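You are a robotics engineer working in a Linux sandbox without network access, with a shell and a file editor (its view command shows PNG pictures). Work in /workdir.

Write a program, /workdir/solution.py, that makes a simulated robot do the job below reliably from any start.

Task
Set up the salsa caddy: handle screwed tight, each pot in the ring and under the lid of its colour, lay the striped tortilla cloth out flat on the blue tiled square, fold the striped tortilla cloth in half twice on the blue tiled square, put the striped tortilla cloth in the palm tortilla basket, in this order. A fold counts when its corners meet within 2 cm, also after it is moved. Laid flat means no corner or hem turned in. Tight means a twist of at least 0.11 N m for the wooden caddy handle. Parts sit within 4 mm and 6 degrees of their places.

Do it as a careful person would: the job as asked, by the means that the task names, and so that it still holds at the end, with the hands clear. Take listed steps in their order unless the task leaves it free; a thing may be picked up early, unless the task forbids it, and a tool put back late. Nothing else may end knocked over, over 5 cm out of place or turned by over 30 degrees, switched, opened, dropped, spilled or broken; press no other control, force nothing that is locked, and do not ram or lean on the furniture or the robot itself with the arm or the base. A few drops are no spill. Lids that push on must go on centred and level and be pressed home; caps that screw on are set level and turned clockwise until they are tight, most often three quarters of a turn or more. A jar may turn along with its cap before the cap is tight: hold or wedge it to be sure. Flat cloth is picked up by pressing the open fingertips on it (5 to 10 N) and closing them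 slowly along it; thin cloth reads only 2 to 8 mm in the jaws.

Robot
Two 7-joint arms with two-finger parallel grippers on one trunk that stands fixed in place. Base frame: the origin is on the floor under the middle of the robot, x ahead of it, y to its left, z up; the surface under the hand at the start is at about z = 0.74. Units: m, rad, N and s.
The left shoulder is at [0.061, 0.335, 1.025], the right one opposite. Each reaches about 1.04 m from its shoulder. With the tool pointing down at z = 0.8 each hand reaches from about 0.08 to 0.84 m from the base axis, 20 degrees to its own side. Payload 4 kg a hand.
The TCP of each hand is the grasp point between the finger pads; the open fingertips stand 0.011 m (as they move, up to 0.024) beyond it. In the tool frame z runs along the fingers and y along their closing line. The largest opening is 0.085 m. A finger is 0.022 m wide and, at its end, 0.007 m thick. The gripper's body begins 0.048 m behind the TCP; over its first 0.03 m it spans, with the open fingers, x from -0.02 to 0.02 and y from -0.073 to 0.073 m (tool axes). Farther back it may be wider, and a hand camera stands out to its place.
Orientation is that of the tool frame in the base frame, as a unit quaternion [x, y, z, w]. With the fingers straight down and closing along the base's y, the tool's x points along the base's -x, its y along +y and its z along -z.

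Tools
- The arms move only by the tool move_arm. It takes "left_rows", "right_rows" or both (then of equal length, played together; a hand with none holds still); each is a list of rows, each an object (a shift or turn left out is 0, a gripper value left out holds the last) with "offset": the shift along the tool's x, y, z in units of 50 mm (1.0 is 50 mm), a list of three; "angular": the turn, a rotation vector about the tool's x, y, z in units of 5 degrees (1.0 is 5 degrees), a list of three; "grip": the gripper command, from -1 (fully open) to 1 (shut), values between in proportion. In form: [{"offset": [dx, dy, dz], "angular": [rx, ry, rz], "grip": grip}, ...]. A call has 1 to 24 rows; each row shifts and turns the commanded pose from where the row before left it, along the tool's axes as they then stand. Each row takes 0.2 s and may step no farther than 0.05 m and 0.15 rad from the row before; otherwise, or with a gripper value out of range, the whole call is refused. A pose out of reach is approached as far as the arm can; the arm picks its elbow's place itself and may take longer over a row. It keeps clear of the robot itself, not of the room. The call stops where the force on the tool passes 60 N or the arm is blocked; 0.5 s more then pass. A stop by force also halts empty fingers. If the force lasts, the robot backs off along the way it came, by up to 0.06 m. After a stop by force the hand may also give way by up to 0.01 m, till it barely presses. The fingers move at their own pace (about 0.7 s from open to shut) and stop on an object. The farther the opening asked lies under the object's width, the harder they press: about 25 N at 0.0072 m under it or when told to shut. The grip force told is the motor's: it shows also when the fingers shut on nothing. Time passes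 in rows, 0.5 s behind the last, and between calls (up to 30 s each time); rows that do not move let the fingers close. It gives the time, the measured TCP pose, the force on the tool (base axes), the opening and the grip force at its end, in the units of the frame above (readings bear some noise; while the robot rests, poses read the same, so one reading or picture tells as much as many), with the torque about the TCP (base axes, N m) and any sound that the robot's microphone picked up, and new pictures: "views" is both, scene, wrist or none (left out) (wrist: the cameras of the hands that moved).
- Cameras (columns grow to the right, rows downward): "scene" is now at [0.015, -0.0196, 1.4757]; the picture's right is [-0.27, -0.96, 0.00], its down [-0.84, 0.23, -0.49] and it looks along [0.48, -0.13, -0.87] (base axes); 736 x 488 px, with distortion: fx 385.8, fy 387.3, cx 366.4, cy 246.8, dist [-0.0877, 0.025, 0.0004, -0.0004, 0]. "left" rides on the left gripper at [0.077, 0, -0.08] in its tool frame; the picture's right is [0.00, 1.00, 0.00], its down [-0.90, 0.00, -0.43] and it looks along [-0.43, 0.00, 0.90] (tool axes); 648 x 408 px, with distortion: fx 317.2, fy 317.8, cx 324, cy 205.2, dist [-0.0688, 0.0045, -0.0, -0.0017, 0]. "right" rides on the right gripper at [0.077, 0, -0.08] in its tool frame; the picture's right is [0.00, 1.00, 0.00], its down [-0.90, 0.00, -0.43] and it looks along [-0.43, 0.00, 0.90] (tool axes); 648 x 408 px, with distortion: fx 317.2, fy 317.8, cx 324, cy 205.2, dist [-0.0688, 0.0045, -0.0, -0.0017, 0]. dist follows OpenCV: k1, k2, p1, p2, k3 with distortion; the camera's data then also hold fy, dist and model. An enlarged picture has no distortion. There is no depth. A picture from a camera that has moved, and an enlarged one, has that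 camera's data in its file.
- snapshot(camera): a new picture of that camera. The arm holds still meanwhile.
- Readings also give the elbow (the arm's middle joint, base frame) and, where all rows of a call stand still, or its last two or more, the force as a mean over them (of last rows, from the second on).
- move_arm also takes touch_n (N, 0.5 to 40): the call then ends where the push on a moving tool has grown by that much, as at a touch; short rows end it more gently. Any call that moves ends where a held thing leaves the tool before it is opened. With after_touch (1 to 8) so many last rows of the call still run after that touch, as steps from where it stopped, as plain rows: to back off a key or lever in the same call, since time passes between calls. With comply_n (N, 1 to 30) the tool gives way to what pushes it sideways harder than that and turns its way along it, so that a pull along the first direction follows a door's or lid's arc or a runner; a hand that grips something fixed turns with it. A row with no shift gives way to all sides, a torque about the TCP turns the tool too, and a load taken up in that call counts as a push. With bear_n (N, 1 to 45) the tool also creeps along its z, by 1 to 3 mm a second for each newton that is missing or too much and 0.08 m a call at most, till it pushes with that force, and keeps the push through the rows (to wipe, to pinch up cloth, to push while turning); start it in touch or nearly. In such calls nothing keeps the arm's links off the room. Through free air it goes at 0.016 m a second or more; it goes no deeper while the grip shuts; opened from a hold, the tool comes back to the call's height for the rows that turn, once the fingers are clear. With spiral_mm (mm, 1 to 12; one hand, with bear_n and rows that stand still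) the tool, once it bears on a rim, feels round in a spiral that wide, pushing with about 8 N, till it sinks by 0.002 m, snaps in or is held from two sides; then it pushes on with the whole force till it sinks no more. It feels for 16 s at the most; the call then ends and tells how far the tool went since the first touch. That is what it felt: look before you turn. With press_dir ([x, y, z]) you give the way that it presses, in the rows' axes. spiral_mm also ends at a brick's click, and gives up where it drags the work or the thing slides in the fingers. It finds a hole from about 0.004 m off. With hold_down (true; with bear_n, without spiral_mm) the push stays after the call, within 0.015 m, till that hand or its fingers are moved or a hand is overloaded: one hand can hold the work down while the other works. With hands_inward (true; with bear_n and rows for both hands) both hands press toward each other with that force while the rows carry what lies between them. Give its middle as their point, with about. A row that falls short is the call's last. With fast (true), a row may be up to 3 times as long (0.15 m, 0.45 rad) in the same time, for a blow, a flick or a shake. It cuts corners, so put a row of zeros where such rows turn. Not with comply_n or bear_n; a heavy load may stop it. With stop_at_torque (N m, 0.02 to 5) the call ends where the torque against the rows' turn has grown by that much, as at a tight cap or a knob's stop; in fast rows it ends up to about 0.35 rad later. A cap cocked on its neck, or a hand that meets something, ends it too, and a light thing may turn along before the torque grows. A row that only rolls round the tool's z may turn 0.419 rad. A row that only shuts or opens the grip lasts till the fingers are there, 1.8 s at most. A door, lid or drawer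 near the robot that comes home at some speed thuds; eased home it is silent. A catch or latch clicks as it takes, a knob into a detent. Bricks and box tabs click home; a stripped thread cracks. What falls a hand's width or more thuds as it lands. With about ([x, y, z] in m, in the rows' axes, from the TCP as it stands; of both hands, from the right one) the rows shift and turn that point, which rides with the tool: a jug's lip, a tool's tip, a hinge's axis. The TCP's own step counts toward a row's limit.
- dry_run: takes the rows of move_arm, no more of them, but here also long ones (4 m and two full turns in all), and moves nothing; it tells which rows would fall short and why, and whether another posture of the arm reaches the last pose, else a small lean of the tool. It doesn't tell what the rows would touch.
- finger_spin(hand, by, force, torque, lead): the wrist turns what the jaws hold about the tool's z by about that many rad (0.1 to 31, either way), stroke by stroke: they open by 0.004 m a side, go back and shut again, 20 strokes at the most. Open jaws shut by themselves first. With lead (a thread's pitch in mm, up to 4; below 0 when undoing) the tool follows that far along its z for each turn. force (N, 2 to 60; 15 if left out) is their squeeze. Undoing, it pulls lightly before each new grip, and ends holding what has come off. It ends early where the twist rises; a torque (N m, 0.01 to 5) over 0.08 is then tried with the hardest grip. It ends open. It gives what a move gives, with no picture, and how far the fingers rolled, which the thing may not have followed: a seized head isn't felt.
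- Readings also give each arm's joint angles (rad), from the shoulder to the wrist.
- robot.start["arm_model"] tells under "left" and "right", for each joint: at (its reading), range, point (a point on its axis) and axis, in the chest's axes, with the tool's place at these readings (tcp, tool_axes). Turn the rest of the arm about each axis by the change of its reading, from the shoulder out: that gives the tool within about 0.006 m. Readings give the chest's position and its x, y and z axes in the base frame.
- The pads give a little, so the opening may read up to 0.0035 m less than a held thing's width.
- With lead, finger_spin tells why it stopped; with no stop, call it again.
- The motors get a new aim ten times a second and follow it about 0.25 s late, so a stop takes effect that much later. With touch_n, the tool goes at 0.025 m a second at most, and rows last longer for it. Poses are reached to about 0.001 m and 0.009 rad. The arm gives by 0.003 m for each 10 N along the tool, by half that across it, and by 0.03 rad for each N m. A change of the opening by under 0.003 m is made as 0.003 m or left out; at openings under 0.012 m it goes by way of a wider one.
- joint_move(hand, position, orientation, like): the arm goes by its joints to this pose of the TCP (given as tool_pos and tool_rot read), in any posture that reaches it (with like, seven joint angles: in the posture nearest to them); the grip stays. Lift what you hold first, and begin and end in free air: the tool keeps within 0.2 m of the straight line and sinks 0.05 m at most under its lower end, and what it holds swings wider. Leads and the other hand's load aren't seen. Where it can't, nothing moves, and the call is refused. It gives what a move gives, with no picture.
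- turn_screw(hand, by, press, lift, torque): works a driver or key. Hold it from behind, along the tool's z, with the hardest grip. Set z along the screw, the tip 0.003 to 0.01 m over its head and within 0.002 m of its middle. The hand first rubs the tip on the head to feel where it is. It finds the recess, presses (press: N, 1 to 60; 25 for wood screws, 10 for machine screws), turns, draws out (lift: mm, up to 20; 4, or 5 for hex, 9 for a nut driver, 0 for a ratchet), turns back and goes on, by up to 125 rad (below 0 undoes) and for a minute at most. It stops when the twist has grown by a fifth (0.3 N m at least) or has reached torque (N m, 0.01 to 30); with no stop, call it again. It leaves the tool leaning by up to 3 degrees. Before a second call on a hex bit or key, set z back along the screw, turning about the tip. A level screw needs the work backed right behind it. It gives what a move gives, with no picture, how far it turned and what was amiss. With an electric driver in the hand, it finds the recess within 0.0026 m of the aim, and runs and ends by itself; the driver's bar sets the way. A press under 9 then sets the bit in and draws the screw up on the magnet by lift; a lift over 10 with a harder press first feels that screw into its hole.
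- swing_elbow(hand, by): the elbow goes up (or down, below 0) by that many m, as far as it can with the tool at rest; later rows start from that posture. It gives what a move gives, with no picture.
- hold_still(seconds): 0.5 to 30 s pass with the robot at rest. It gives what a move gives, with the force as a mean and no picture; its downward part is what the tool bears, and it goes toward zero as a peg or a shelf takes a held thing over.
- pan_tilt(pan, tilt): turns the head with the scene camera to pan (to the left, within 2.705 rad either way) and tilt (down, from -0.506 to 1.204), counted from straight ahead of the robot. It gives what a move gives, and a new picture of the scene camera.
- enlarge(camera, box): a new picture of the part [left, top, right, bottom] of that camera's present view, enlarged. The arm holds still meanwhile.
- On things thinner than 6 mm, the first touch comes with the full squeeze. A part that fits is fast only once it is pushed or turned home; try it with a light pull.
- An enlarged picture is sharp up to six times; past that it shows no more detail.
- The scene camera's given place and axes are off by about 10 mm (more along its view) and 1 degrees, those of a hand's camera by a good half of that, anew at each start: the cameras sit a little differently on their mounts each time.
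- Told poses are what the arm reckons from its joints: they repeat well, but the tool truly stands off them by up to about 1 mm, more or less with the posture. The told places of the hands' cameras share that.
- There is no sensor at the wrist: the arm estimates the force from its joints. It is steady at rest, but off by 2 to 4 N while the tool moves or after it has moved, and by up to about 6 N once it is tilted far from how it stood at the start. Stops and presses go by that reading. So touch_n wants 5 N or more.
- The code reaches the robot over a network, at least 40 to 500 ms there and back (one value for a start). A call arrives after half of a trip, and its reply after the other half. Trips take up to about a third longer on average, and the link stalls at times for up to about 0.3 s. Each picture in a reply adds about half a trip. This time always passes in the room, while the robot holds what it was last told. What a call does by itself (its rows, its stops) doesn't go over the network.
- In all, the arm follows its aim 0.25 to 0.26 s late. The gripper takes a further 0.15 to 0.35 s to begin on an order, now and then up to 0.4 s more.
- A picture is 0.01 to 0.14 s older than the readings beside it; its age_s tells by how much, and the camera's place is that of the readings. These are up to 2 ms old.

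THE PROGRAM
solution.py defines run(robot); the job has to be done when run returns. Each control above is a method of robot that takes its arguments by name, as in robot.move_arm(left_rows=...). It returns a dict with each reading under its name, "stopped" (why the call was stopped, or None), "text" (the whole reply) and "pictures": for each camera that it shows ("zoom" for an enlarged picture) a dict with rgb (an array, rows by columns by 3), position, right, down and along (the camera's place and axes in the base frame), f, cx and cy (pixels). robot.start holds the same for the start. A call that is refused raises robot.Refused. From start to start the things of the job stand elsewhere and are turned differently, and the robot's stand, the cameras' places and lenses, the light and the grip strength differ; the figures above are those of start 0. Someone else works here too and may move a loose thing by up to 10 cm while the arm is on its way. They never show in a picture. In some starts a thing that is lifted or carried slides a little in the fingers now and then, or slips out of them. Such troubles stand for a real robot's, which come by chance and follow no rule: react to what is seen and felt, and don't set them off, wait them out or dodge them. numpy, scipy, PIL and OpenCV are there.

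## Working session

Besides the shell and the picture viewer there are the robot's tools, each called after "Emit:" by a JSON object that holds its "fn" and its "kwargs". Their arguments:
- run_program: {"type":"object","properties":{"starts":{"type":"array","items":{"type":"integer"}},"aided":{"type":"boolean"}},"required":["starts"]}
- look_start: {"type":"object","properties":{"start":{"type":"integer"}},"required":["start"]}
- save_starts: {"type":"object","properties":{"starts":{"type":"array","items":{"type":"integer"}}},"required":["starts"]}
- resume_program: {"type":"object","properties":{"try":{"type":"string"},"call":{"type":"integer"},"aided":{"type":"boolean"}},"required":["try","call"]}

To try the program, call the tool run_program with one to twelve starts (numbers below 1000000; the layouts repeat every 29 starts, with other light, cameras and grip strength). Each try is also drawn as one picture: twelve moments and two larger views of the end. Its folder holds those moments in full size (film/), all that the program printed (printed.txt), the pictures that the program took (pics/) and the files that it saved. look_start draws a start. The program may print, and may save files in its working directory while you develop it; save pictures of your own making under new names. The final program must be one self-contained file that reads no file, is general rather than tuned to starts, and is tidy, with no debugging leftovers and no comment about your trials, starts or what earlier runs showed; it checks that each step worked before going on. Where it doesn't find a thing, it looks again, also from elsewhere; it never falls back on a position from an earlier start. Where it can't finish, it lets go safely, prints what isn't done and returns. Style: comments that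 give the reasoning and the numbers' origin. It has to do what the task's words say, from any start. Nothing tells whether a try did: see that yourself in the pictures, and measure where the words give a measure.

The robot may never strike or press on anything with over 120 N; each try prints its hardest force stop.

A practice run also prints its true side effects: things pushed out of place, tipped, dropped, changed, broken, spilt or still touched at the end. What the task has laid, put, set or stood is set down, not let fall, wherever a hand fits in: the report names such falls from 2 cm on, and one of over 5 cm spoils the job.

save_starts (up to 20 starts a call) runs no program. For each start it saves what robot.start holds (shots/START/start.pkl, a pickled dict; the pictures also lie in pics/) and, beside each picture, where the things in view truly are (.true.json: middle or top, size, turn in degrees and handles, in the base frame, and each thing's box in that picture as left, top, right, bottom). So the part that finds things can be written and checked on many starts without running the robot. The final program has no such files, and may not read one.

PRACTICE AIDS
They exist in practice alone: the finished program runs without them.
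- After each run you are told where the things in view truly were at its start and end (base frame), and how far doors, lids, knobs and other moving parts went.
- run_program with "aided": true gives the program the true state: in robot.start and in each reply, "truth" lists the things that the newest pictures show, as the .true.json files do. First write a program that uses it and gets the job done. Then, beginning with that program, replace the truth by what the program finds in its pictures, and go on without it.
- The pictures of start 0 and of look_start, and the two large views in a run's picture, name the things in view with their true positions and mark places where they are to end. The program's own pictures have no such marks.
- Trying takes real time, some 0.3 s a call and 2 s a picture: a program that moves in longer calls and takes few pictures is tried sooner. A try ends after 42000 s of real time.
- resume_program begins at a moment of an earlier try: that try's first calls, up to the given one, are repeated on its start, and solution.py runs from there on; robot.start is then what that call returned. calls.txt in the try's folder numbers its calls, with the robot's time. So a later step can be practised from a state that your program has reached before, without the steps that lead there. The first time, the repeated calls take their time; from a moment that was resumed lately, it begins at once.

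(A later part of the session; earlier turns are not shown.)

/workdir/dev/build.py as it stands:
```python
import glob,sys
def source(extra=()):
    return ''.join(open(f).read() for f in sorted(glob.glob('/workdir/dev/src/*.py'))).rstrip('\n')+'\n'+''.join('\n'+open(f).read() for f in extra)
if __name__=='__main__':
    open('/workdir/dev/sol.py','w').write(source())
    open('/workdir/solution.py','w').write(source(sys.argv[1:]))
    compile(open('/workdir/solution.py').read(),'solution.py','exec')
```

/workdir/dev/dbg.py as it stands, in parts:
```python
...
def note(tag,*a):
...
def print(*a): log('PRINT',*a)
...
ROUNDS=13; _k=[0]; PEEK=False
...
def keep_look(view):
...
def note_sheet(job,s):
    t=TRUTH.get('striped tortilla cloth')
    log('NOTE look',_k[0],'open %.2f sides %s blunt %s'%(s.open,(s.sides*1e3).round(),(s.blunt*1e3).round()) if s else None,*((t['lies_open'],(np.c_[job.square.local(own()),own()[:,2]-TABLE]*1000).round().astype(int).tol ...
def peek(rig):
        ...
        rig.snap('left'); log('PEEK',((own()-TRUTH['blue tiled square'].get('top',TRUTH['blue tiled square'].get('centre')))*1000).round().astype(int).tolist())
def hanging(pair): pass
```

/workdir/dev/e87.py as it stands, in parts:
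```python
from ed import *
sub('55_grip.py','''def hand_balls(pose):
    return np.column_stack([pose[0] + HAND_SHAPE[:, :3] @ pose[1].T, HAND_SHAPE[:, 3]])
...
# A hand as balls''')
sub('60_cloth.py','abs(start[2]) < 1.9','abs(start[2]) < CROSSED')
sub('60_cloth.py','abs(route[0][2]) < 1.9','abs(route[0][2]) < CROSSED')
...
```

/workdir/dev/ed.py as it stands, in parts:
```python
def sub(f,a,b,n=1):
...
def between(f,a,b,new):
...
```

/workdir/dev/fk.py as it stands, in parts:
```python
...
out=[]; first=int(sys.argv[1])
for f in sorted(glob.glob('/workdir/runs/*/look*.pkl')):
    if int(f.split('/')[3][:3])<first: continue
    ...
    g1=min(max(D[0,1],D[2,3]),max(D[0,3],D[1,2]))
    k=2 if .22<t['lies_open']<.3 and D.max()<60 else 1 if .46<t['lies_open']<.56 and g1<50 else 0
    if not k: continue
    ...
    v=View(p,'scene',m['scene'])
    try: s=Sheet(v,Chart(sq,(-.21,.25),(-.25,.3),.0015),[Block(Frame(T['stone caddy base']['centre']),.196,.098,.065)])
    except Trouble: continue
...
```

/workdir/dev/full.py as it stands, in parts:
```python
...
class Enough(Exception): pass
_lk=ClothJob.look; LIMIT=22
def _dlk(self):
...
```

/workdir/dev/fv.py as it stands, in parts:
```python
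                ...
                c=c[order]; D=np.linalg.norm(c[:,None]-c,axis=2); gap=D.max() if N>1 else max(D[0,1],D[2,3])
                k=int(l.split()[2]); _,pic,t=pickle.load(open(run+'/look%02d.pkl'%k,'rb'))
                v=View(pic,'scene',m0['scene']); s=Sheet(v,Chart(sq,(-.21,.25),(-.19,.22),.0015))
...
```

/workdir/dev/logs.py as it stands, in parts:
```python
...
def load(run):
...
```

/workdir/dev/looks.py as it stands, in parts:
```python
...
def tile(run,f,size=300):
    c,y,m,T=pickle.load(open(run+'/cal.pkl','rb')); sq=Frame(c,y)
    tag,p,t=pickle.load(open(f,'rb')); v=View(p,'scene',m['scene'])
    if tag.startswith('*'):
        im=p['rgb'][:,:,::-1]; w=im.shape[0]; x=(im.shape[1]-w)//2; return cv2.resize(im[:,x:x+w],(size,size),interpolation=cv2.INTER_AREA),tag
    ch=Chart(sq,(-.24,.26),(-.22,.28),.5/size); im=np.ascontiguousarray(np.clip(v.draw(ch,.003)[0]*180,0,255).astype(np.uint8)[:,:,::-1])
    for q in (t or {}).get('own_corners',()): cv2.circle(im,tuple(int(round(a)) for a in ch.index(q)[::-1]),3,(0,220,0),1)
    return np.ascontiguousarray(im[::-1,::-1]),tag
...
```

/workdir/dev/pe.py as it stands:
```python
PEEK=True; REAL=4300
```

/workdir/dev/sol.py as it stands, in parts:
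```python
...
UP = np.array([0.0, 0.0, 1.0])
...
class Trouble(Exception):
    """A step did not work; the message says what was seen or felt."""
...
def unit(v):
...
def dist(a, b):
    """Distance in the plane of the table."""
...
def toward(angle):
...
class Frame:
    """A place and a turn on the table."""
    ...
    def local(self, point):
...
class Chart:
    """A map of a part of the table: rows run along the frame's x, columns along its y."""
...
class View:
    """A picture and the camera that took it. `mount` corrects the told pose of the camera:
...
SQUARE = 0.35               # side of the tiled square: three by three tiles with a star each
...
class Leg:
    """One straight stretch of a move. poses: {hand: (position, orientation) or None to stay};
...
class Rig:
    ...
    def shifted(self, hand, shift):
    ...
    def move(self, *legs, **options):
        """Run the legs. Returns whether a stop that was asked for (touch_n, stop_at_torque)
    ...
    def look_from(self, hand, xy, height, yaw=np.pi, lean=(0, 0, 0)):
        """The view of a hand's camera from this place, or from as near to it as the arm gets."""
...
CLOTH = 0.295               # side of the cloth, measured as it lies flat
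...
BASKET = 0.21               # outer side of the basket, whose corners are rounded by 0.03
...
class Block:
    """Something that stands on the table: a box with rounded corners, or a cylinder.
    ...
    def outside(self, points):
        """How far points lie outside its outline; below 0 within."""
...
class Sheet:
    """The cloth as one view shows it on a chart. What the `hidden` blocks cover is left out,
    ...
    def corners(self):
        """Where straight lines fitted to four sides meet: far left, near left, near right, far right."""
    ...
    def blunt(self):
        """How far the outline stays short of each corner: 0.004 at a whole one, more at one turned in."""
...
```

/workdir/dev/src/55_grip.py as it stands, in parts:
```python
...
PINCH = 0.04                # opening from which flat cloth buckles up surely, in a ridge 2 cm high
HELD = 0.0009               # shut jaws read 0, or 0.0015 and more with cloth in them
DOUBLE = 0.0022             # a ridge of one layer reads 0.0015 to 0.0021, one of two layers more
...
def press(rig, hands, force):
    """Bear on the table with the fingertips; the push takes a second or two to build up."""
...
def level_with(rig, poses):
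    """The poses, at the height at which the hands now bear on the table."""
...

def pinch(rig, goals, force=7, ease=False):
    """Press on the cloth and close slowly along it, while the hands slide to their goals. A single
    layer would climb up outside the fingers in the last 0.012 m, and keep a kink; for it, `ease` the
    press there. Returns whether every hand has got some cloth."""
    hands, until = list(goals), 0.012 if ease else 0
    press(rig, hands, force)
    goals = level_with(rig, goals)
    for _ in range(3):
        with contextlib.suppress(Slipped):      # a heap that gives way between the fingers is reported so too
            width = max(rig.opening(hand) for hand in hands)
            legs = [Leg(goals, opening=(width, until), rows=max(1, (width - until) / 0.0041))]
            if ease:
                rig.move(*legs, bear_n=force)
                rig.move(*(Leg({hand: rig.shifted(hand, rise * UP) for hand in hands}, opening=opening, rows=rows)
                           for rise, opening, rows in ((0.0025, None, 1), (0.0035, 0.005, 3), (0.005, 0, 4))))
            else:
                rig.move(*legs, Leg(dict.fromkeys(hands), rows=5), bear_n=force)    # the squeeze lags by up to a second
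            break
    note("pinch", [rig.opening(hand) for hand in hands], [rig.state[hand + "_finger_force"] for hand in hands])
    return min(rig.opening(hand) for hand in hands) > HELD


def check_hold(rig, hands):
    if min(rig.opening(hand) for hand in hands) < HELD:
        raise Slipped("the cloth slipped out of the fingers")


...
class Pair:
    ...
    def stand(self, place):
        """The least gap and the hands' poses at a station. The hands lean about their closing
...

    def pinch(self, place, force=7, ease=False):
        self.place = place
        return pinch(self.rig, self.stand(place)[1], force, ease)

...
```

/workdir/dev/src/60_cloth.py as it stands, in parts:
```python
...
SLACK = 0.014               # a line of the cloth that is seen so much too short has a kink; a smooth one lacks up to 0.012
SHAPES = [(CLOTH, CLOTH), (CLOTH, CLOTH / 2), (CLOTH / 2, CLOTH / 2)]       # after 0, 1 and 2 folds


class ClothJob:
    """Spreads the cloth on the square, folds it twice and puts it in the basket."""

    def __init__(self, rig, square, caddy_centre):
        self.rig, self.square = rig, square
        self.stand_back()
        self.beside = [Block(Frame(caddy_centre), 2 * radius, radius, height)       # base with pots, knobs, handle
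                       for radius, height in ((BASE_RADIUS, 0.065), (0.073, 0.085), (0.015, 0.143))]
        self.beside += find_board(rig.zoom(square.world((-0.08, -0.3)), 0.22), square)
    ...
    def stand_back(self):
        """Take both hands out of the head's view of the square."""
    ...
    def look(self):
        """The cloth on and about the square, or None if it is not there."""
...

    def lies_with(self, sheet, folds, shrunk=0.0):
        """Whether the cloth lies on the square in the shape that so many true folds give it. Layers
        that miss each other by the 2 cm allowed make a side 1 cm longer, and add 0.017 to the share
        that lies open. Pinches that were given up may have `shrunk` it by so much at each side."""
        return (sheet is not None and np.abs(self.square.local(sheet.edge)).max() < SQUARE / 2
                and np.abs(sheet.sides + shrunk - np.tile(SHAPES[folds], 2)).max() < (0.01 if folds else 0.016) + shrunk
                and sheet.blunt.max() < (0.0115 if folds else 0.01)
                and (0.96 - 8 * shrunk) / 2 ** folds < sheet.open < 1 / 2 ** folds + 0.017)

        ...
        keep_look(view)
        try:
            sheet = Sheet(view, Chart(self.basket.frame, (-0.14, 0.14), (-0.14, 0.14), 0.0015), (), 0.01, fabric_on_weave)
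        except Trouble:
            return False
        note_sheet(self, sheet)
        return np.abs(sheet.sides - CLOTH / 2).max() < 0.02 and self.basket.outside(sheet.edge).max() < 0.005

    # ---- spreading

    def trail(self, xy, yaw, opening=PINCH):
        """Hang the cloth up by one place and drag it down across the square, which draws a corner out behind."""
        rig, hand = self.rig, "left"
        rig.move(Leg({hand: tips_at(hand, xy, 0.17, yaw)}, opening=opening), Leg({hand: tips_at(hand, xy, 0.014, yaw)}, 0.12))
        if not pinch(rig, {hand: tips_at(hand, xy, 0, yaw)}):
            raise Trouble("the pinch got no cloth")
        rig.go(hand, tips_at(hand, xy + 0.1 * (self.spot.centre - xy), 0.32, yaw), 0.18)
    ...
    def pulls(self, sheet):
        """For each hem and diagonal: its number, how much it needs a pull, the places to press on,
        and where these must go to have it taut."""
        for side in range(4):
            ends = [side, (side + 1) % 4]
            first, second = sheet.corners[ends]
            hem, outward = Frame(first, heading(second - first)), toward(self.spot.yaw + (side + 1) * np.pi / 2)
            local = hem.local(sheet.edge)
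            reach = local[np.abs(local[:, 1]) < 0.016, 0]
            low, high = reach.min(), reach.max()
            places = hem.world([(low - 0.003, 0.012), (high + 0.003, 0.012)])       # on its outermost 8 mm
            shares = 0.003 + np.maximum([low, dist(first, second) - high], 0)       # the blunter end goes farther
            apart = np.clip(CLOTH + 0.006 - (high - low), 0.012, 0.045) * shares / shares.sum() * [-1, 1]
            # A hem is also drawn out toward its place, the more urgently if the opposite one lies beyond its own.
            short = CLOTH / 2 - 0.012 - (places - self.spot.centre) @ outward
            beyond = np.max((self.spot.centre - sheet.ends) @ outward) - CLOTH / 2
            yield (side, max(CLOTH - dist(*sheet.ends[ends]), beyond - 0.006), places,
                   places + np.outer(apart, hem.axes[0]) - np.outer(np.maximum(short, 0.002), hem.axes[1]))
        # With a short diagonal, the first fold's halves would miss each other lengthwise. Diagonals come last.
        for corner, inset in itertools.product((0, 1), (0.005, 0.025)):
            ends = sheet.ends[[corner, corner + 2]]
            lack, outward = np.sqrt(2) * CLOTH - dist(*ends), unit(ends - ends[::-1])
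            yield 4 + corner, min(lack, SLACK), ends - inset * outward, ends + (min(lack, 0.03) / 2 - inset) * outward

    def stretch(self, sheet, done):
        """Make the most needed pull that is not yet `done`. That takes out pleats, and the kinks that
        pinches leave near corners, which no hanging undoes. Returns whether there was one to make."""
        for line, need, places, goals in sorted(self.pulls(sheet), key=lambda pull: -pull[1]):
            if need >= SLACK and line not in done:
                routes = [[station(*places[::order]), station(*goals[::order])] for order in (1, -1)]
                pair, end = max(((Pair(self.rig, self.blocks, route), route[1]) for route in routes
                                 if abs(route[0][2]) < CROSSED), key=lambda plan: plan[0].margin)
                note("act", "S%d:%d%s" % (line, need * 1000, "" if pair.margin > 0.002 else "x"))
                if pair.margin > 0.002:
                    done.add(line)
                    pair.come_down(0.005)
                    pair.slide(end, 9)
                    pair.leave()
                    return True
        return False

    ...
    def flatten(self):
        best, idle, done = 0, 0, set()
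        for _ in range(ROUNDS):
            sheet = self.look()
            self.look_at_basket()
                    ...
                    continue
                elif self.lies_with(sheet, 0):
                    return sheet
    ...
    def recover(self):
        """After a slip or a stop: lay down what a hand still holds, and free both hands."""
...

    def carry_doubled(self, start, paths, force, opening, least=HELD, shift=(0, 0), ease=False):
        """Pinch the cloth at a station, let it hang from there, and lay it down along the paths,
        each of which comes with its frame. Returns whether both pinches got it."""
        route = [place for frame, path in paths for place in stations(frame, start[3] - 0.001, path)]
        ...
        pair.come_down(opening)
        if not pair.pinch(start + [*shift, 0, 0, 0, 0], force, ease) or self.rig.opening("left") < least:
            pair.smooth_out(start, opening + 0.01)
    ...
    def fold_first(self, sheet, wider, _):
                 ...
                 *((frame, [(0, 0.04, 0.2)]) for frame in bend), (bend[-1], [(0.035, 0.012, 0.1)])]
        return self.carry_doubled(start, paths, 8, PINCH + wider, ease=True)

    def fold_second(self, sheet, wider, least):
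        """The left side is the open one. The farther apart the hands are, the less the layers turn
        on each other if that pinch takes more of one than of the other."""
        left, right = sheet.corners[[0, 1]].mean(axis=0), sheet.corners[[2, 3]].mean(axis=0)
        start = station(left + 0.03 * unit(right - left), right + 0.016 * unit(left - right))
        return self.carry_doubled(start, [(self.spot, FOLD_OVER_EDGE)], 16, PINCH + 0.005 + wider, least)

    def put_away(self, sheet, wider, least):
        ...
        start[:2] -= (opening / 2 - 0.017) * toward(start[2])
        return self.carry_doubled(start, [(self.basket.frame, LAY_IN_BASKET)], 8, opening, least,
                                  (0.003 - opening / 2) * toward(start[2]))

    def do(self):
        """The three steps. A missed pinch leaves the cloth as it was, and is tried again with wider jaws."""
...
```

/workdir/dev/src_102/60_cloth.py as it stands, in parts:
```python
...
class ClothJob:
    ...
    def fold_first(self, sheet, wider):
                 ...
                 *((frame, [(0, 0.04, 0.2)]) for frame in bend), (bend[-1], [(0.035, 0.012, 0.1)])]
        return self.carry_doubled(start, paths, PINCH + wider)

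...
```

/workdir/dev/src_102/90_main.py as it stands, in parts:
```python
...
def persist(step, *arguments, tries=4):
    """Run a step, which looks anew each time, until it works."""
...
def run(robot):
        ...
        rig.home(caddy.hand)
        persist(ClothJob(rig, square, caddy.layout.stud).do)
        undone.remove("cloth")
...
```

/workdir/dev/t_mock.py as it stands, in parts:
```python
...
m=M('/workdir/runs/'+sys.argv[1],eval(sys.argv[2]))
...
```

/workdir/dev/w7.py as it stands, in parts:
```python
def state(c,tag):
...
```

```bash
cd /workdir/dev; cat > dg.py <<'E'
from looks import *
R=[]
for f in sorted(glob.glob('/workdir/runs/*/look*.pkl')):
    if int(f.split('/')[3][:3])<int(sys.argv[1]): continue
    tag,p,t=pickle.load(open(f,'rb'))
    if tag=='*' or t is None or t['lies_open']<.95: continue
    nf=f[:-6]+'%02d.pkl'%(int(f[-6:-4])+1)
    if not os.path.exists(nf): continue
    t2=pickle.load(open(nf,'rb'))[2]
    if not .46<t2['lies_open']<.56: continue
    run=os.path.dirname(f); c,y,m,T=pickle.load(open(run+'/cal.pkl','rb')); sq=Frame(c,y)
    s=Sheet(View(p,'scene',m['scene']),Chart(sq,(-.21,.25),(-.25,.3),.0015),[Block(Frame(T['stone caddy base']['centre']),.196,.098,.065)])
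    o=np.array(t['own_corners'])[:,:2]; order=[np.argmin(np.linalg.norm(o-q,axis=1)) for q in s.corners]; o=o[order]
    dd=lambda q:1e3*(dist(q[0],q[2])-dist(q[1],q[3]))
    n=np.array(t2['own_corners'])[order,:2]; ax=unit(n[0]+n[1]-n[2]-n[3]); ms=1e3*np.array([(n[1]-n[0])@ax,(n[2]-n[3])@ax])
    R.append((dd(o),dd(s.corners),dd(s.ends),ms.mean(),s.straight,s.open,max(dist(n[0],n[1]),dist(n[2],n[3]))*1e3))
    print(f[14:-4].replace('_start',':').replace('/look',':'),'true %3.0f corners %3.0f ends %3.0f miss %3.0f str %.3f open %.3f gap %3.0f'%R[-1],(s.sides*1e3).round().astype(int),(s.blunt*1e3).round().astype(int),[round((q[2]-.74)*1e3) for q in np.array(t['own_corners'])[order]])
print(np.corrcoef(np.array(R).T).round(2))
E
python3 dg.py 66
```

```text
066:100:06 true  -2 corners  -3 ends  -3 miss  65 str 0.942 open 0.984 gap 298 [288 292 294 290] [3 3 4 4] [1, 1, 1, 1]
066:110:11 true   6 corners   6 ends   6 miss -145 str 0.929 open 0.978 gap 297 [291 289 291 292] [3 3 5 4] [1, 2, 1, 1]
066:87:14 true  -4 corners -13 ends -19 miss 232 str 0.934 open 0.965 gap 297 [290 293 286 284] [2 4 4 5] [1, 1, 1, 23]
066:87:20 true   5 corners   3 ends   1 miss -234 str 0.942 open 0.985 gap 296 [289 290 292 295] [5 4 1 1] [1, 1, 9, 6]
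066:90:09 true   1 corners   0 ends  -1 miss -131 str 0.942 open 0.980 gap 297 [290 291 291 291] [2 3 3 2] [1, 1, 5, 3]
066:91:05 true  13 corners  13 ends  14 miss -192 str 0.940 open 0.978 gap 296 [282 293 294 291] [1 3 4 3] [4, 1, 1, 1]
066:91:08 true  -7 corners -11 ends -11 miss 227 str 0.945 open 0.975 gap 293 [292 287 288 292] [3 4 3 2] [1, 1, 4, 2]
066:91:18 true  -1 corners  -3 ends  -0 miss 185 str 0.943 open 0.992 gap 294 [292 293 293 293] [3 3 3 5] [3, 1, 1, 1]
066:93:11 true  -4 corners  -4 ends  -1 miss 186 str 0.939 open 0.987 gap 298 [290 292 289 293] [1 1 2 5] [5, 1, 1, 1]
066:93:21 true -14 corners -14 ends  -9 miss 294 str 0.940 open 0.976 gap 294 [292 290 290 288] [1 5 3 4] [9, 3, 7, 1]
066:97:09 true   9 corners   5 ends   6 miss -242 str 0.936 open 0.966 gap 295 [288 285 285 295] [4 3 1 3] [1, 10, 1, 1]
066:99:06 true   6 corners   5 ends   6 miss -208 str 0.936 open 0.977 gap 295 [294 292 287 289] [4 3 2 4] [1, 1, 3, 1]
072:123:06 true -13 corners  -7 ends -10 miss 159 str 0.934 open 0.961 gap 294 [291 286 285 293] [4 2 4 2] [1, 1, 1, 1]
072:124:07 true  10 corners   8 ends  11 miss -257 str 0.939 open 0.991 gap 295 [295 295 287 291] [1 4 3 4] [6, 2, 1, 1]
072:125:05 true  -1 corners  12 ends  17 miss -56 str 0.934 open 0.999 gap 291 [291 296 290 287] [5 4 9 3] [1, 7, 13, 1]
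073:130:05 true   9 corners   6 ends   8 miss -231 str 0.937 open 0.975 gap 295 [290 292 288 289] [1 4 5 4] [1, 1, 6, 1]
073:132:06 true   3 corners   0 ends   3 miss -211 str 0.943 open 0.999 gap 298 [296 294 290 294] [2 5 4 3] [4, 8, 6, 1]
073:140:08 true  -4 corners  -2 ends  -4 miss 217 str 0.938 open 0.973 gap 294 [287 287 290 294] [3 2 4 5] [1, 1, 2, 1]
073:161:06 true   8 corners   7 ends   7 miss -180 str 0.940 open 0.976 gap 299 [288 288 289 295] [4 6 6 3] [1, 6, 13, 1]
073:169:10 true   4 corners   3 ends   3 miss -173 str 0.935 open 0.984 gap 296 [293 291 292 288] [3 3 2 2] [1, 1, 1, 2]
079:174:12 true -13 corners -15 ends -14 miss -157 str 0.934 open 0.968 gap 292 [288 285 293 291] [3 5 3 3] [1, 8, 10, 4]
079:175:11 true   9 corners   6 ends   5 miss -165 str 0.940 open 0.974 gap 295 [285 293 293 289] [1 3 5 1] [1, 6, 6, 1]
079:178:08 true -11 corners  -5 ends  -9 miss -203 str 0.927 open 0.970 gap 294 [291 290 288 287] [4 3 5 0] [1, 2, 1, 1]
079:178:16 true   7 corners   7 ends   5 miss -268 str 0.942 open 0.983 gap 299 [289 292 291 293] [5 3 3 4] [3, 1, 1, 1]
079:179:08 true  -6 corners  -7 ends  -6 miss 241 str 0.938 open 0.979 gap 297 [290 287 296 289] [5 4 2 4] [1, 1, 1, 1]
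079:179:21 true   6 corners   1 ends  -0 miss -244 str 0.917 open 0.966 gap 287 [288 285 289 295] [3 2 1 0] [3, 1, 1, 9]
079:180:05 true  -7 corners  -3 ends  -4 miss -206 str 0.938 open 0.975 gap 295 [292 289 285 293] [5 2 1 2] [1, 1, 1, 2]
079:180:16 true   1 corners   2 ends   3 miss -212 str 0.936 open 0.968 gap 291 [287 284 288 297] [3 3 1 3] [1, 5, 1, 1]
079:181:07 true   2 corners   5 ends   2 miss -223 str 0.940 open 0.984 gap 296 [291 295 291 288] [6 3 4 2] [1, 1, 4, 1]
079:181:14 true   6 corners   7 ends   6 miss -292 str 0.936 open 0.975 gap 293 [294 289 285 292] [4 2 2 4] [3, 1, 2, 1]
079:181:17 true   2 corners  -1 ends  -5 miss 160 str 0.944 open 0.974 gap 296 [292 289 286 293] [5 2 4 4] [1, 1, 1, 11]
079:183:10 true   3 corners  -4 ends   5 miss -196 str 0.939 open 0.983 gap 295 [291 292 292 291] [1 3 2 9] [1, 1, 1, 1]
079:184:10 true   1 corners   0 ends  -2 miss -138 str 0.938 open 0.977 gap 298 [288 290 293 288] [3 1 3 2] [1, 1, 2, 5]
079:184:21 true   6 corners   4 ends   8 miss -49 str 0.940 open 0.977 gap 293 [295 288 290 289] [3 1 0 8] [6, 1, 3, 8]
087:130:01 true   9 corners   5 ends   7 miss  -8 str 0.937 open 0.975 gap   9 [290 291 288 290] [1 3 5 5] [1, 1, 6, 1]
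088:130:01 true   9 corners   5 ends   7 miss  -9 str 0.937 open 0.975 gap  10 [290 291 288 290] [1 3 5 5] [1, 1, 6, 1]
090:130:01 true   9 corners   6 ends   7 miss  -6 str 0.937 open 0.975 gap   7 [290 291 288 289] [1 3 5 4] [1, 1, 6, 1]
091:130:01 true   9 corners   5 ends   7 miss  -7 str 0.937 open 0.975 gap   8 [290 291 288 290] [1 3 5 5] [1, 1, 6, 1]
092:130:01 true   9 corners   6 ends   7 miss  -8 str 0.937 open 0.975 gap   9 [290 291 288 289] [1 3 5 4] [1, 1, 6, 1]
093:186:06 true   0 corners  -8 ends  -6 miss  -2 str 0.926 open 0.967 gap   4 [286 288 292 288] [4 3 2 4] [1, 1, 2, 3]
093:187:10 true  10 corners  12 ends   7 miss  -6 str 0.940 open 0.986 gap   9 [292 293 291 289] [2 2 4 2] [3, 1, 6, 3]
093:189:06 true   2 corners   6 ends   7 miss  -2 str 0.939 open 0.980 gap   6 [289 287 294 292] [4 4 3 5] [7, 1, 4, 1]
093:191:06 true   4 corners  -2 ends  -0 miss  -3 str 0.945 open 0.982 gap   3 [292 291 292 290] [3 4 2 2] [2, 4, 1, 1]
093:192:10 true  -4 corners  -5 ends  -5 miss  12 str 0.937 open 0.982 gap  22 [289 286 292 296] [3 3 3 3] [1, 1, 3, 1]
093:192:13 true  -7 corners -12 ends  -7 miss   6 str 0.931 open 0.978 gap   9 [292 293 289 289] [4 5 1 6] [2, 1, 1, 1]
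093:193:07 true  -7 corners  -0 ends   5 miss  -6 str 0.937 open 0.981 gap   8 [293 294 288 287] [1 4 3 5] [20, 1, 1, 1]
093:194:10 true  11 corners   6 ends   3 miss  -9 str 0.917 open 0.966 gap  11 [284 292 292 286] [7 5 4 3] [1, 1, 6, 1]
093:195:09 true -15 corners -15 ends -11 miss   1 str 0.929 open 0.970 gap  25 [286 291 290 289] [1 4 4 3] [3, 1, 1, 1]
093:196:08 true  15 corners  18 ends  15 miss  -8 str 0.934 open 0.985 gap  11 [288 289 294 296] [2 3 5 1] [2, 3, 9, 7]
093:197:07 true  -4 corners  -9 ends  -6 miss   1 str 0.931 open 0.965 gap   5 [282 287 293 291] [5 5 1 4] [1, 3, 1, 1]
095:130:01 true   9 corners   5 ends   7 miss -10 str 0.937 open 0.975 gap  13 [290 291 288 290] [1 3 5 5] [1, 1, 6, 1]
096:130:01 true   9 corners   5 ends   7 miss  -6 str 0.937 open 0.975 gap   6 [290 291 288 290] [1 3 5 5] [1, 1, 6, 1]
097:130:01 true   9 corners   5 ends   7 miss  -9 str 0.937 open 0.975 gap  12 [290 291 288 290] [1 3 5 5] [1, 1, 6, 1]
100:130:03 true   9 corners   6 ends  10 miss  -6 str 0.940 open 0.981 gap   7 [292 288 289 294] [2 2 1 5] [1, 1, 5, 1]
103:130:02 true  -6 corners -12 ends  -7 miss  -2 str 0.938 open 0.973 gap   2 [288 287 288 294] [1 3 2 6] [1, 1, 6, 1]
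[[ 1.    0.86  0.82 -0.4   0.06  0.19 -0.2 ]
 [ 0.86  1.    0.92 -0.44  0.08  0.35 -0.08]
 [ 0.82  0.92  1.   -0.42  0.13  0.45 -0.17]
 [-0.4  -0.44 -0.42  1.    0.13 -0.09 -0.24]
 [ 0.06  0.08  0.13  0.13  1.    0.52  0.21]
 [ 0.19  0.35  0.45 -0.09  0.52  1.    0.13]
 [-0.2  -0.08 -0.17 -0.24  0.21  0.13  1.  ]]
```

```bash
cd /workdir/dev; python3 - <<'E'
from ed import *
between('55_grip.py','def pinch(rig','def check_hold','''def pinch(rig, goals, force=7, layered=False):
    """Press on the cloth and close slowly along it, while the hands slide to their goals. For the
    last 0.012 m the press is eased, or the cloth would climb up outside the fingers and keep a kink;
    not so if it is `layered`, since the lower layers would slide out. The jaws shut in two steps:
    they give their full squeeze only to what they meet within 0.006 m. Returns whether every hand has got some."""
    hands = list(goals)
    press(rig, hands, force)
    goals = level_with(rig, goals)
    for _ in range(3):
        with contextlib.suppress(Slipped):      # a heap that gives way between the fingers is reported so too
            width = max(rig.opening(hand) for hand in hands)
            gather = Leg(goals, opening=(width, 0.012), rows=max(1, (width - 0.012) / 0.0041))
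            if layered:
                rig.move(gather, Leg(goals, opening=0.005, rows=3), Leg(goals, opening=0, rows=4), bear_n=force)
            else:
                rig.move(gather, bear_n=force)
                rig.move(*(Leg({hand: rig.shifted(hand, rise * UP) for hand in hands}, opening=opening, rows=rows)
                           for rise, opening, rows in ((0.0025, None, 1), (0.0035, 0.005, 3), (0.005, 0, 4))))
            break
    note("pinch", [rig.opening(hand) for hand in hands], [rig.state[hand + "_finger_force"] for hand in hands])
    return min(rig.opening(hand) for hand in hands) > HELD


''')
sub('55_grip.py','''    def pinch(self, place, force=7, ease=False):
        self.place = place
        return pinch(self.rig, self.stand(place)[1], force, ease)''','''    def pinch(self, place, **how):
        self.place = place
        return pinch(self.rig, self.stand(place)[1], **how)''')
between('60_cloth.py','SHAPES = ','class ClothJob','''PATIENCE = 3600             # s of the robot's clock, after which the cloth is given up; one go at it takes about 500


def shaped(sheet, length, width, tolerance):
    """Whether the cloth's outline has these sides, and its stripes show no pleat."""
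    return np.all(np.abs(sheet.sides - [length, width] * 2) < tolerance) and sheet.straight > 0.89


def is_flat(sheet):
    """A hem that is turned in takes 0.015 m or more off the sides, and 0.05 off the share that lies open."""
    return shaped(sheet, CLOTH, CLOTH, 0.016) and sheet.blunt.max() < 0.01 and 0.96 < sheet.open < 1.02


def is_halved(sheet):
    """Layers that miss each other by the 2 cm allowed make a side 1 cm longer, or a corner blunt."""
    return shaped(sheet, CLOTH, CLOTH / 2, 0.01) and sheet.blunt.max() < 0.0115


def is_quartered(sheet):
    """The same for the packet. All four corners lie near left, and miss each other mostly along the left side."""
    return shaped(sheet, CLOTH / 2, CLOTH / 2, [0.0085, 0.011, 0.011, 0.011]) and sheet.blunt[1] < 0.0095


''')
between('60_cloth.py','    def lies_with','    # ---- spreading','''    def on_square(self, sheet):
        return sheet is not None and np.abs(self.square.local(sheet.edge)).max() < SQUARE / 2

    def check_basket(self):
        self.stand_back()
        view = self.rig.look_from("left", self.basket.frame.centre, 0.33)
        keep_look(view)
        inside = Chart(self.basket.frame, (-BASKET / 2, BASKET / 2), (-BASKET / 2, BASKET / 2), 0.001)
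        sheet = Sheet(view, inside, (), 0.01, fabric_on_weave)
        note_sheet(self, sheet)
        if not is_quartered(sheet) or self.basket.outside(sheet.edge).max() > -0.002:
            raise Trouble("the cloth is not seen folded in the basket")

''')
between('60_cloth.py','        # With a short diagonal','    def stretch','''        # Unequal diagonals make the first fold's halves miss each other lengthwise; the bend that they take
        # acts like 4 mm more on the first one. The shorter one is pulled after all hems.
        skew = dist(*sheet.corners[::2]) - dist(*sheet.corners[1::2]) + 0.004
        ends = sheet.ends[int(skew > 0)::2]
        lack, outward = np.clip(np.sqrt(2) * CLOTH - dist(*ends), 0.008, 0.024), unit(ends - ends[::-1])
        for inset in (0.005, 0.025):
            yield 4, SLACK * (abs(skew) > 0.007), ends - inset * outward, ends + (lack / 2 - inset) * outward

''')
sub('60_cloth.py','''        for _ in range(ROUNDS):
            sheet = self.look()''','''        while self.rig.state["clock"] < PATIENCE:
            sheet = self.look()''')
sub('60_cloth.py','elif self.lies_with(sheet, 0):','elif self.on_square(sheet) and is_flat(sheet):')
sub('60_cloth.py','def carry_doubled(self, start, paths, force, opening, least=HELD, shift=(0, 0), ease=False):','def carry_doubled(self, start, paths, opening, least=HELD, shift=(0, 0), **how):')
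sub('60_cloth.py','each of which comes with its frame. Returns whether both pinches got it."""','''each of which comes with its frame. If a pinch misses, or the left jaws read under `least`,
        the ridge is smoothed out again instead. Returns whether the cloth was carried."""''')
sub('60_cloth.py','0, 0, 0, 0], force, ease)','0, 0, 0, 0], **how)')
sub('60_cloth.py',"        hanging(pair)\n","")
sub('60_cloth.py','paths, 8, PINCH + wider, ease=True)','paths, PINCH + wider)')
sub('60_cloth.py','16, PINCH + 0.005 + wider, least)','PINCH + 0.005 + wider, least, force=16, layered=True)')
sub('60_cloth.py','''The left side is the open one. The farther apart the hands are, the less the layers turn
        on each other if that pinch takes more of one than of the other."""''','''The left side is the open one. The fingers hardly drag the lower layer there; it gets
        into the pinch only if that is well in from the hem, wide, and pressed hard."""''')
sub('60_cloth.py','''8, opening, least,
                                  (0.003 - opening / 2) * toward(start[2]))''','''opening, least,
                                  (0.003 - opening / 2) * toward(start[2]), force=8, layered=True)''')
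between('60_cloth.py','    def do(self)',None,'''    def carry_out(self, step, sheet):
        """A missed pinch leaves the cloth as it was, and is tried again with wider jaws; in the end
        a thin one is taken too, and the next look decides."""
        for wider, least in ((0, DOUBLE), (0.005, DOUBLE), (0.01, HELD)):
            carried = step(sheet, wider, least)
            note("act", step.__name__ + ("" if carried else "x"))
            if carried:
                return
            sheet = self.look()
            note_sheet(self, sheet)
            if not self.on_square(sheet):
                break
        raise Trouble("the pinches did not get the cloth")

    def go_through(self):
        sheet = self.flatten()
        for fold, is_done in ((self.fold_first, is_halved), (self.fold_second, is_quartered)):
            self.carry_out(fold, sheet)
            sheet = self.look()
            note_sheet(self, sheet)
            if not (self.on_square(sheet) and is_done(sheet)):
                raise Trouble("the corners do not meet after a fold")
        self.carry_out(self.put_away, sheet)
        self.check_basket()

    def do(self):
        """Layers can't be shifted one by one, so after any miss the cloth is spread out anew."""
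        while self.rig.state["clock"] < PATIENCE:
            try:
                return self.go_through()
            except Trouble as trouble:
                print(f"cloth: {trouble}")
                self.recover()
        raise Trouble("the time for the cloth is up")
''')
sub('90_main.py','persist(ClothJob(rig, square, caddy.layout.stud).do)','persist(ClothJob(rig, square, caddy.layout.stud).do)')
sub('dbg.py',"'open %.2f sides %s blunt %s'%(s.open,","'open %.2f str %.2f sides %s blunt %s'%(s.open,s.straight,")
E
cat seq.py; cat z7.py zm.py; python3 build.py dbg.py z7.py zm.py && python3 t_mock.py 073_start130 '[5,6,6,6,7]' 2>&1 | tail -12 | cut -c1-200
```

```text
import sys,glob,re
for r in sys.argv[1:]:
  for run in sorted(glob.glob('/workdir/runs/'+r),key=lambda p:(p.split('_start')[0],int(p.split('start')[-1]))):
    o=[]
    for l in open(run+'/out.txt'):
        w=l.split()
        if l.startswith('NOTE look'): o.append('\n   ' [:0]+'| %s:%s'%(w[2],w[4] if w[3]=='open' else '-'))
        elif l.startswith('NOTE hold'): o.append('H%.1f%s'%(float(w[2]),'+' if float(w[-2])>0 else '-'))
        elif l.startswith('NOTE stretched'): o.append('s%s%d'%(w[2][0],float(w[3])*1e3))
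        elif l.startswith('NOTE trail'): o.append('T')
        elif l.startswith('NOTE smooth'): o.append('S')
        elif l.startswith('NOTE act'): o.append(' '.join(w[2:]))
        elif l.startswith('NOTE DONE'): o.append('DONE')
        elif l.startswith('PRINT') or re.match(r'^\w*\.?\w*(Error|Trouble|Slipped)',l) or l.startswith(('Trouble','Slipped')): o.append('['+l.strip().replace('PRINT ','').replace('flatten: ','')[:60]+']')
    print(run.split('/')[-1],' '.join(o))
def run(robot):
    rig=Rig(robot)
    try:
        sq=persist(find_workplace,rig); keep('cal',(sq.centre,sq.yaw,rig.mounts,TRUTH))
        c=ClothJob(rig,sq,np.array(TRUTH['stone caddy base']['centre'][:2]))
        c.do(); log('NOTE DONE')
    except Exception: log(_tb.format_exc())
    o=own(); log('END',TRUTH['striped tortilla cloth'],np.linalg.norm(o[:,None]-o,axis=2).max())
ClothJob.lies_with=lambda s,a,b,shrunk=0: True
ClothJob.stretch=lambda s,a,b: False
Still running in the background as job /tmp/bash_jobs.1000/73a5bbcf8e3f (pid 12599).
```

```bash
kill -- -$(cat /tmp/bash_jobs.1000/73a5bbcf8e3f/pid); cd /workdir/dev; cat t_mock.py; ls /tmp/mock* 2>/dev/null | wc -l; df -h /tmp /workdir | tail -2
```

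```text
import sys,os,time; sys.path.insert(0,'/workdir/dev'); import mock
os.makedirs('/tmp/m',exist_ok=True); os.chdir('/tmp/m'); open('out.txt','w').close()
exec(open('/workdir/solution.py').read())
class M(mock.Mock):
    def pan_tilt(s,**k): return s.snapshot('scene')
    def enlarge(s,**k):
        if sys._getframe(4).f_code.co_name=='look': s.i+=1
        tag,p,t=s.looks[min(s.i,len(s.looks))-1]; return dict(s.st,pictures={'zoom':p},truth=[t])
    def joint_move(s,hand,position,orientation,like): s.st[hand+'_tool_pos']=position; s.st[hand+'_tool_rot']=orientation; s.yaw[hand]=np.pi; s.st[hand+'_joint angles']=like; return dict(s.st)
m=M('/workdir/runs/'+sys.argv[1],eval(sys.argv[2]))
B=m.cal[3]['palm tortilla basket']
find_basket=lambda v,n:Block(Frame(B['centre'],wrap(np.radians(B['yaw']),np.pi/2)),.21,.025,.04,True)
def find_workplace(rig): rig.mounts=m.cal[2]; return Frame(*m.cal[:2])
t=time.time(); run(m); _b.print(time.time()-t)
_b.print(''.join(l[:200].rstrip()+'\n' for l in open('out.txt') if not l.startswith('  #')))
0
/dev/vda        252G  7.1G   75G   9% /
/dev/vda        252G  7.1G   75G   9% /
```

```bash
cd /workdir/dev; rm -f /tmp/m/*.pkl; cat > zm.py <<'E'
is_flat=is_halved=lambda s:True
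_q=[0]
def is_quartered(s): _q[0]+=1; return _q[0]<2
_lk=ClothJob.look
def _dlk(self):
    if _k[0]>=7: raise KeyError('enough')
    return _lk(self)
ClothJob.look=_dlk
E
python3 build.py dbg.py z7.py zm.py && timeout 60 python3 t_mock.py 073_start130 '[5,5,6,7,7]' 2>&1 | tail -42 | cut -c1-160
```

```text
4.311781406402588
NOTE board [(array([-0.0699, -0.2813]), array([0.0541, 0.0801]))] 0.0399
NOTE look 1 open 0.97 str 0.94 sides [290. 292. 288. 289.] blunt [1. 4. 5. 4.] 0.98 [[143, 164, 1], [143, -127, 1], [-144, -138, 6], [-149, 159, 1]]
NOTE act S4:14x
NOTE act S4:14
NOTE pair [0.4105 0.0455 0.7945 0.349  0.004  0.    ] (3.141592653589793, 0) 0.0136
NOTE look 2 open 0.97 str 0.94 sides [290. 292. 288. 289.] blunt [1. 4. 5. 4.] 0.98 [[143, 164, 1], [143, -127, 1], [-144, -138, 6], [-149, 159, 1]]
NOTE pair [0.4111 0.0445 0.0032 0.2383 0.004  0.    ] (3.141592653589793, 3.141592653589793) 0.0144
NOTE pinch [0.002, 0.002] [0, 0]
NOTE lifted [0.002, 0.002]
NOTE act fold_first
NOTE look 3 open 0.49 str 0.93 sides [295. 146. 299. 139.] blunt [ 4.  5.  5. 10.] 0.48 [[155, 80, 1], [145, 74, 1], [-145, 83, 1], [-140, 88, 1]]
NOTE pair [ 0.4174  0.0367 -0.0111  0.0965  0.004   0.    ] (0, 0) 0.0133
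NOTE pinch [0.002, 0.002] [0, 0]
NOTE act fold_secondx
NOTE look 4 open 0.26 str 0.93 sides [147. 156. 152. 143.] blunt [6. 8. 6. 8.] 0.26 [[-53, 108, 1], [-55, 96, 2], [-65, 102, 1], [-65, 99, 2]]
NOTE pair [ 0.4198  0.0506 -0.0345  0.1033  0.004   0.    ] (0, 0) 0.014
NOTE pinch [0.002, 0.002] [0, 0]
NOTE act fold_secondx
NOTE look 5 open 0.26 str 0.93 sides [147. 156. 152. 143.] blunt [6. 8. 6. 8.] 0.26 [[-53, 108, 1], [-55, 96, 2], [-65, 102, 1], [-65, 99, 2]]
NOTE pair [ 0.4198  0.0506 -0.0345  0.1033  0.004   0.    ] (0, 0) 0.014
NOTE pinch [0.002, 0.002] [0, 0]
NOTE lifted [0.002, 0.002]
NOTE act fold_second
NOTE look 6 open 0.26 str 0.93 sides [147. 156. 152. 143.] blunt [6. 8. 6. 8.] 0.26 [[-53, 108, 1], [-55, 96, 2], [-65, 102, 1], [-65, 99, 2]]
NOTE pair [ 0.4916  0.0526 -0.0175  0.103   0.004   0.    ] (0, 0) 0.014
NOTE pinch [0.002, 0.002] [0, 0]
NOTE act put_awayx
NOTE look 7 open 0.26 str 0.93 sides [147. 156. 152. 143.] blunt [6. 8. 6. 8.] 0.26 [[-53, 108, 1], [-55, 96, 2], [-65, 102, 1], [-65, 99, 2]]
NOTE pair [ 0.4891  0.0527 -0.0175  0.103   0.004   0.    ] (0, 0) 0.014
NOTE pinch [0.002, 0.002] [0, 0]
NOTE act put_awayx
Traceback (most recent call last):
  File "<string>", line 1929, in run
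  File "<string>", line 1807, in do
  File "<string>", line 1800, in go_through
  File "<string>", line 1786, in carry_out
  File "<string>", line 1938, in _dlk
KeyError: 'enough'

END {'name': 'striped tortilla cloth', 'centre': [0.419, 0.058, 0.745], 'corners': [[0.34, -0.016, 0.753], [0.486, -0.019, 0.745], [0.492, 0.123, 0.745], [0.35,
```

```bash
cd /workdir/dev; sed -i 's/LIMIT=22/LIMIT=90/' full.py; echo "PEEK=True; REAL=6000" > pe.py; cp -r src src_104; python3 build.py dbg.py full.py pe.py
```

```text
(no output)
```

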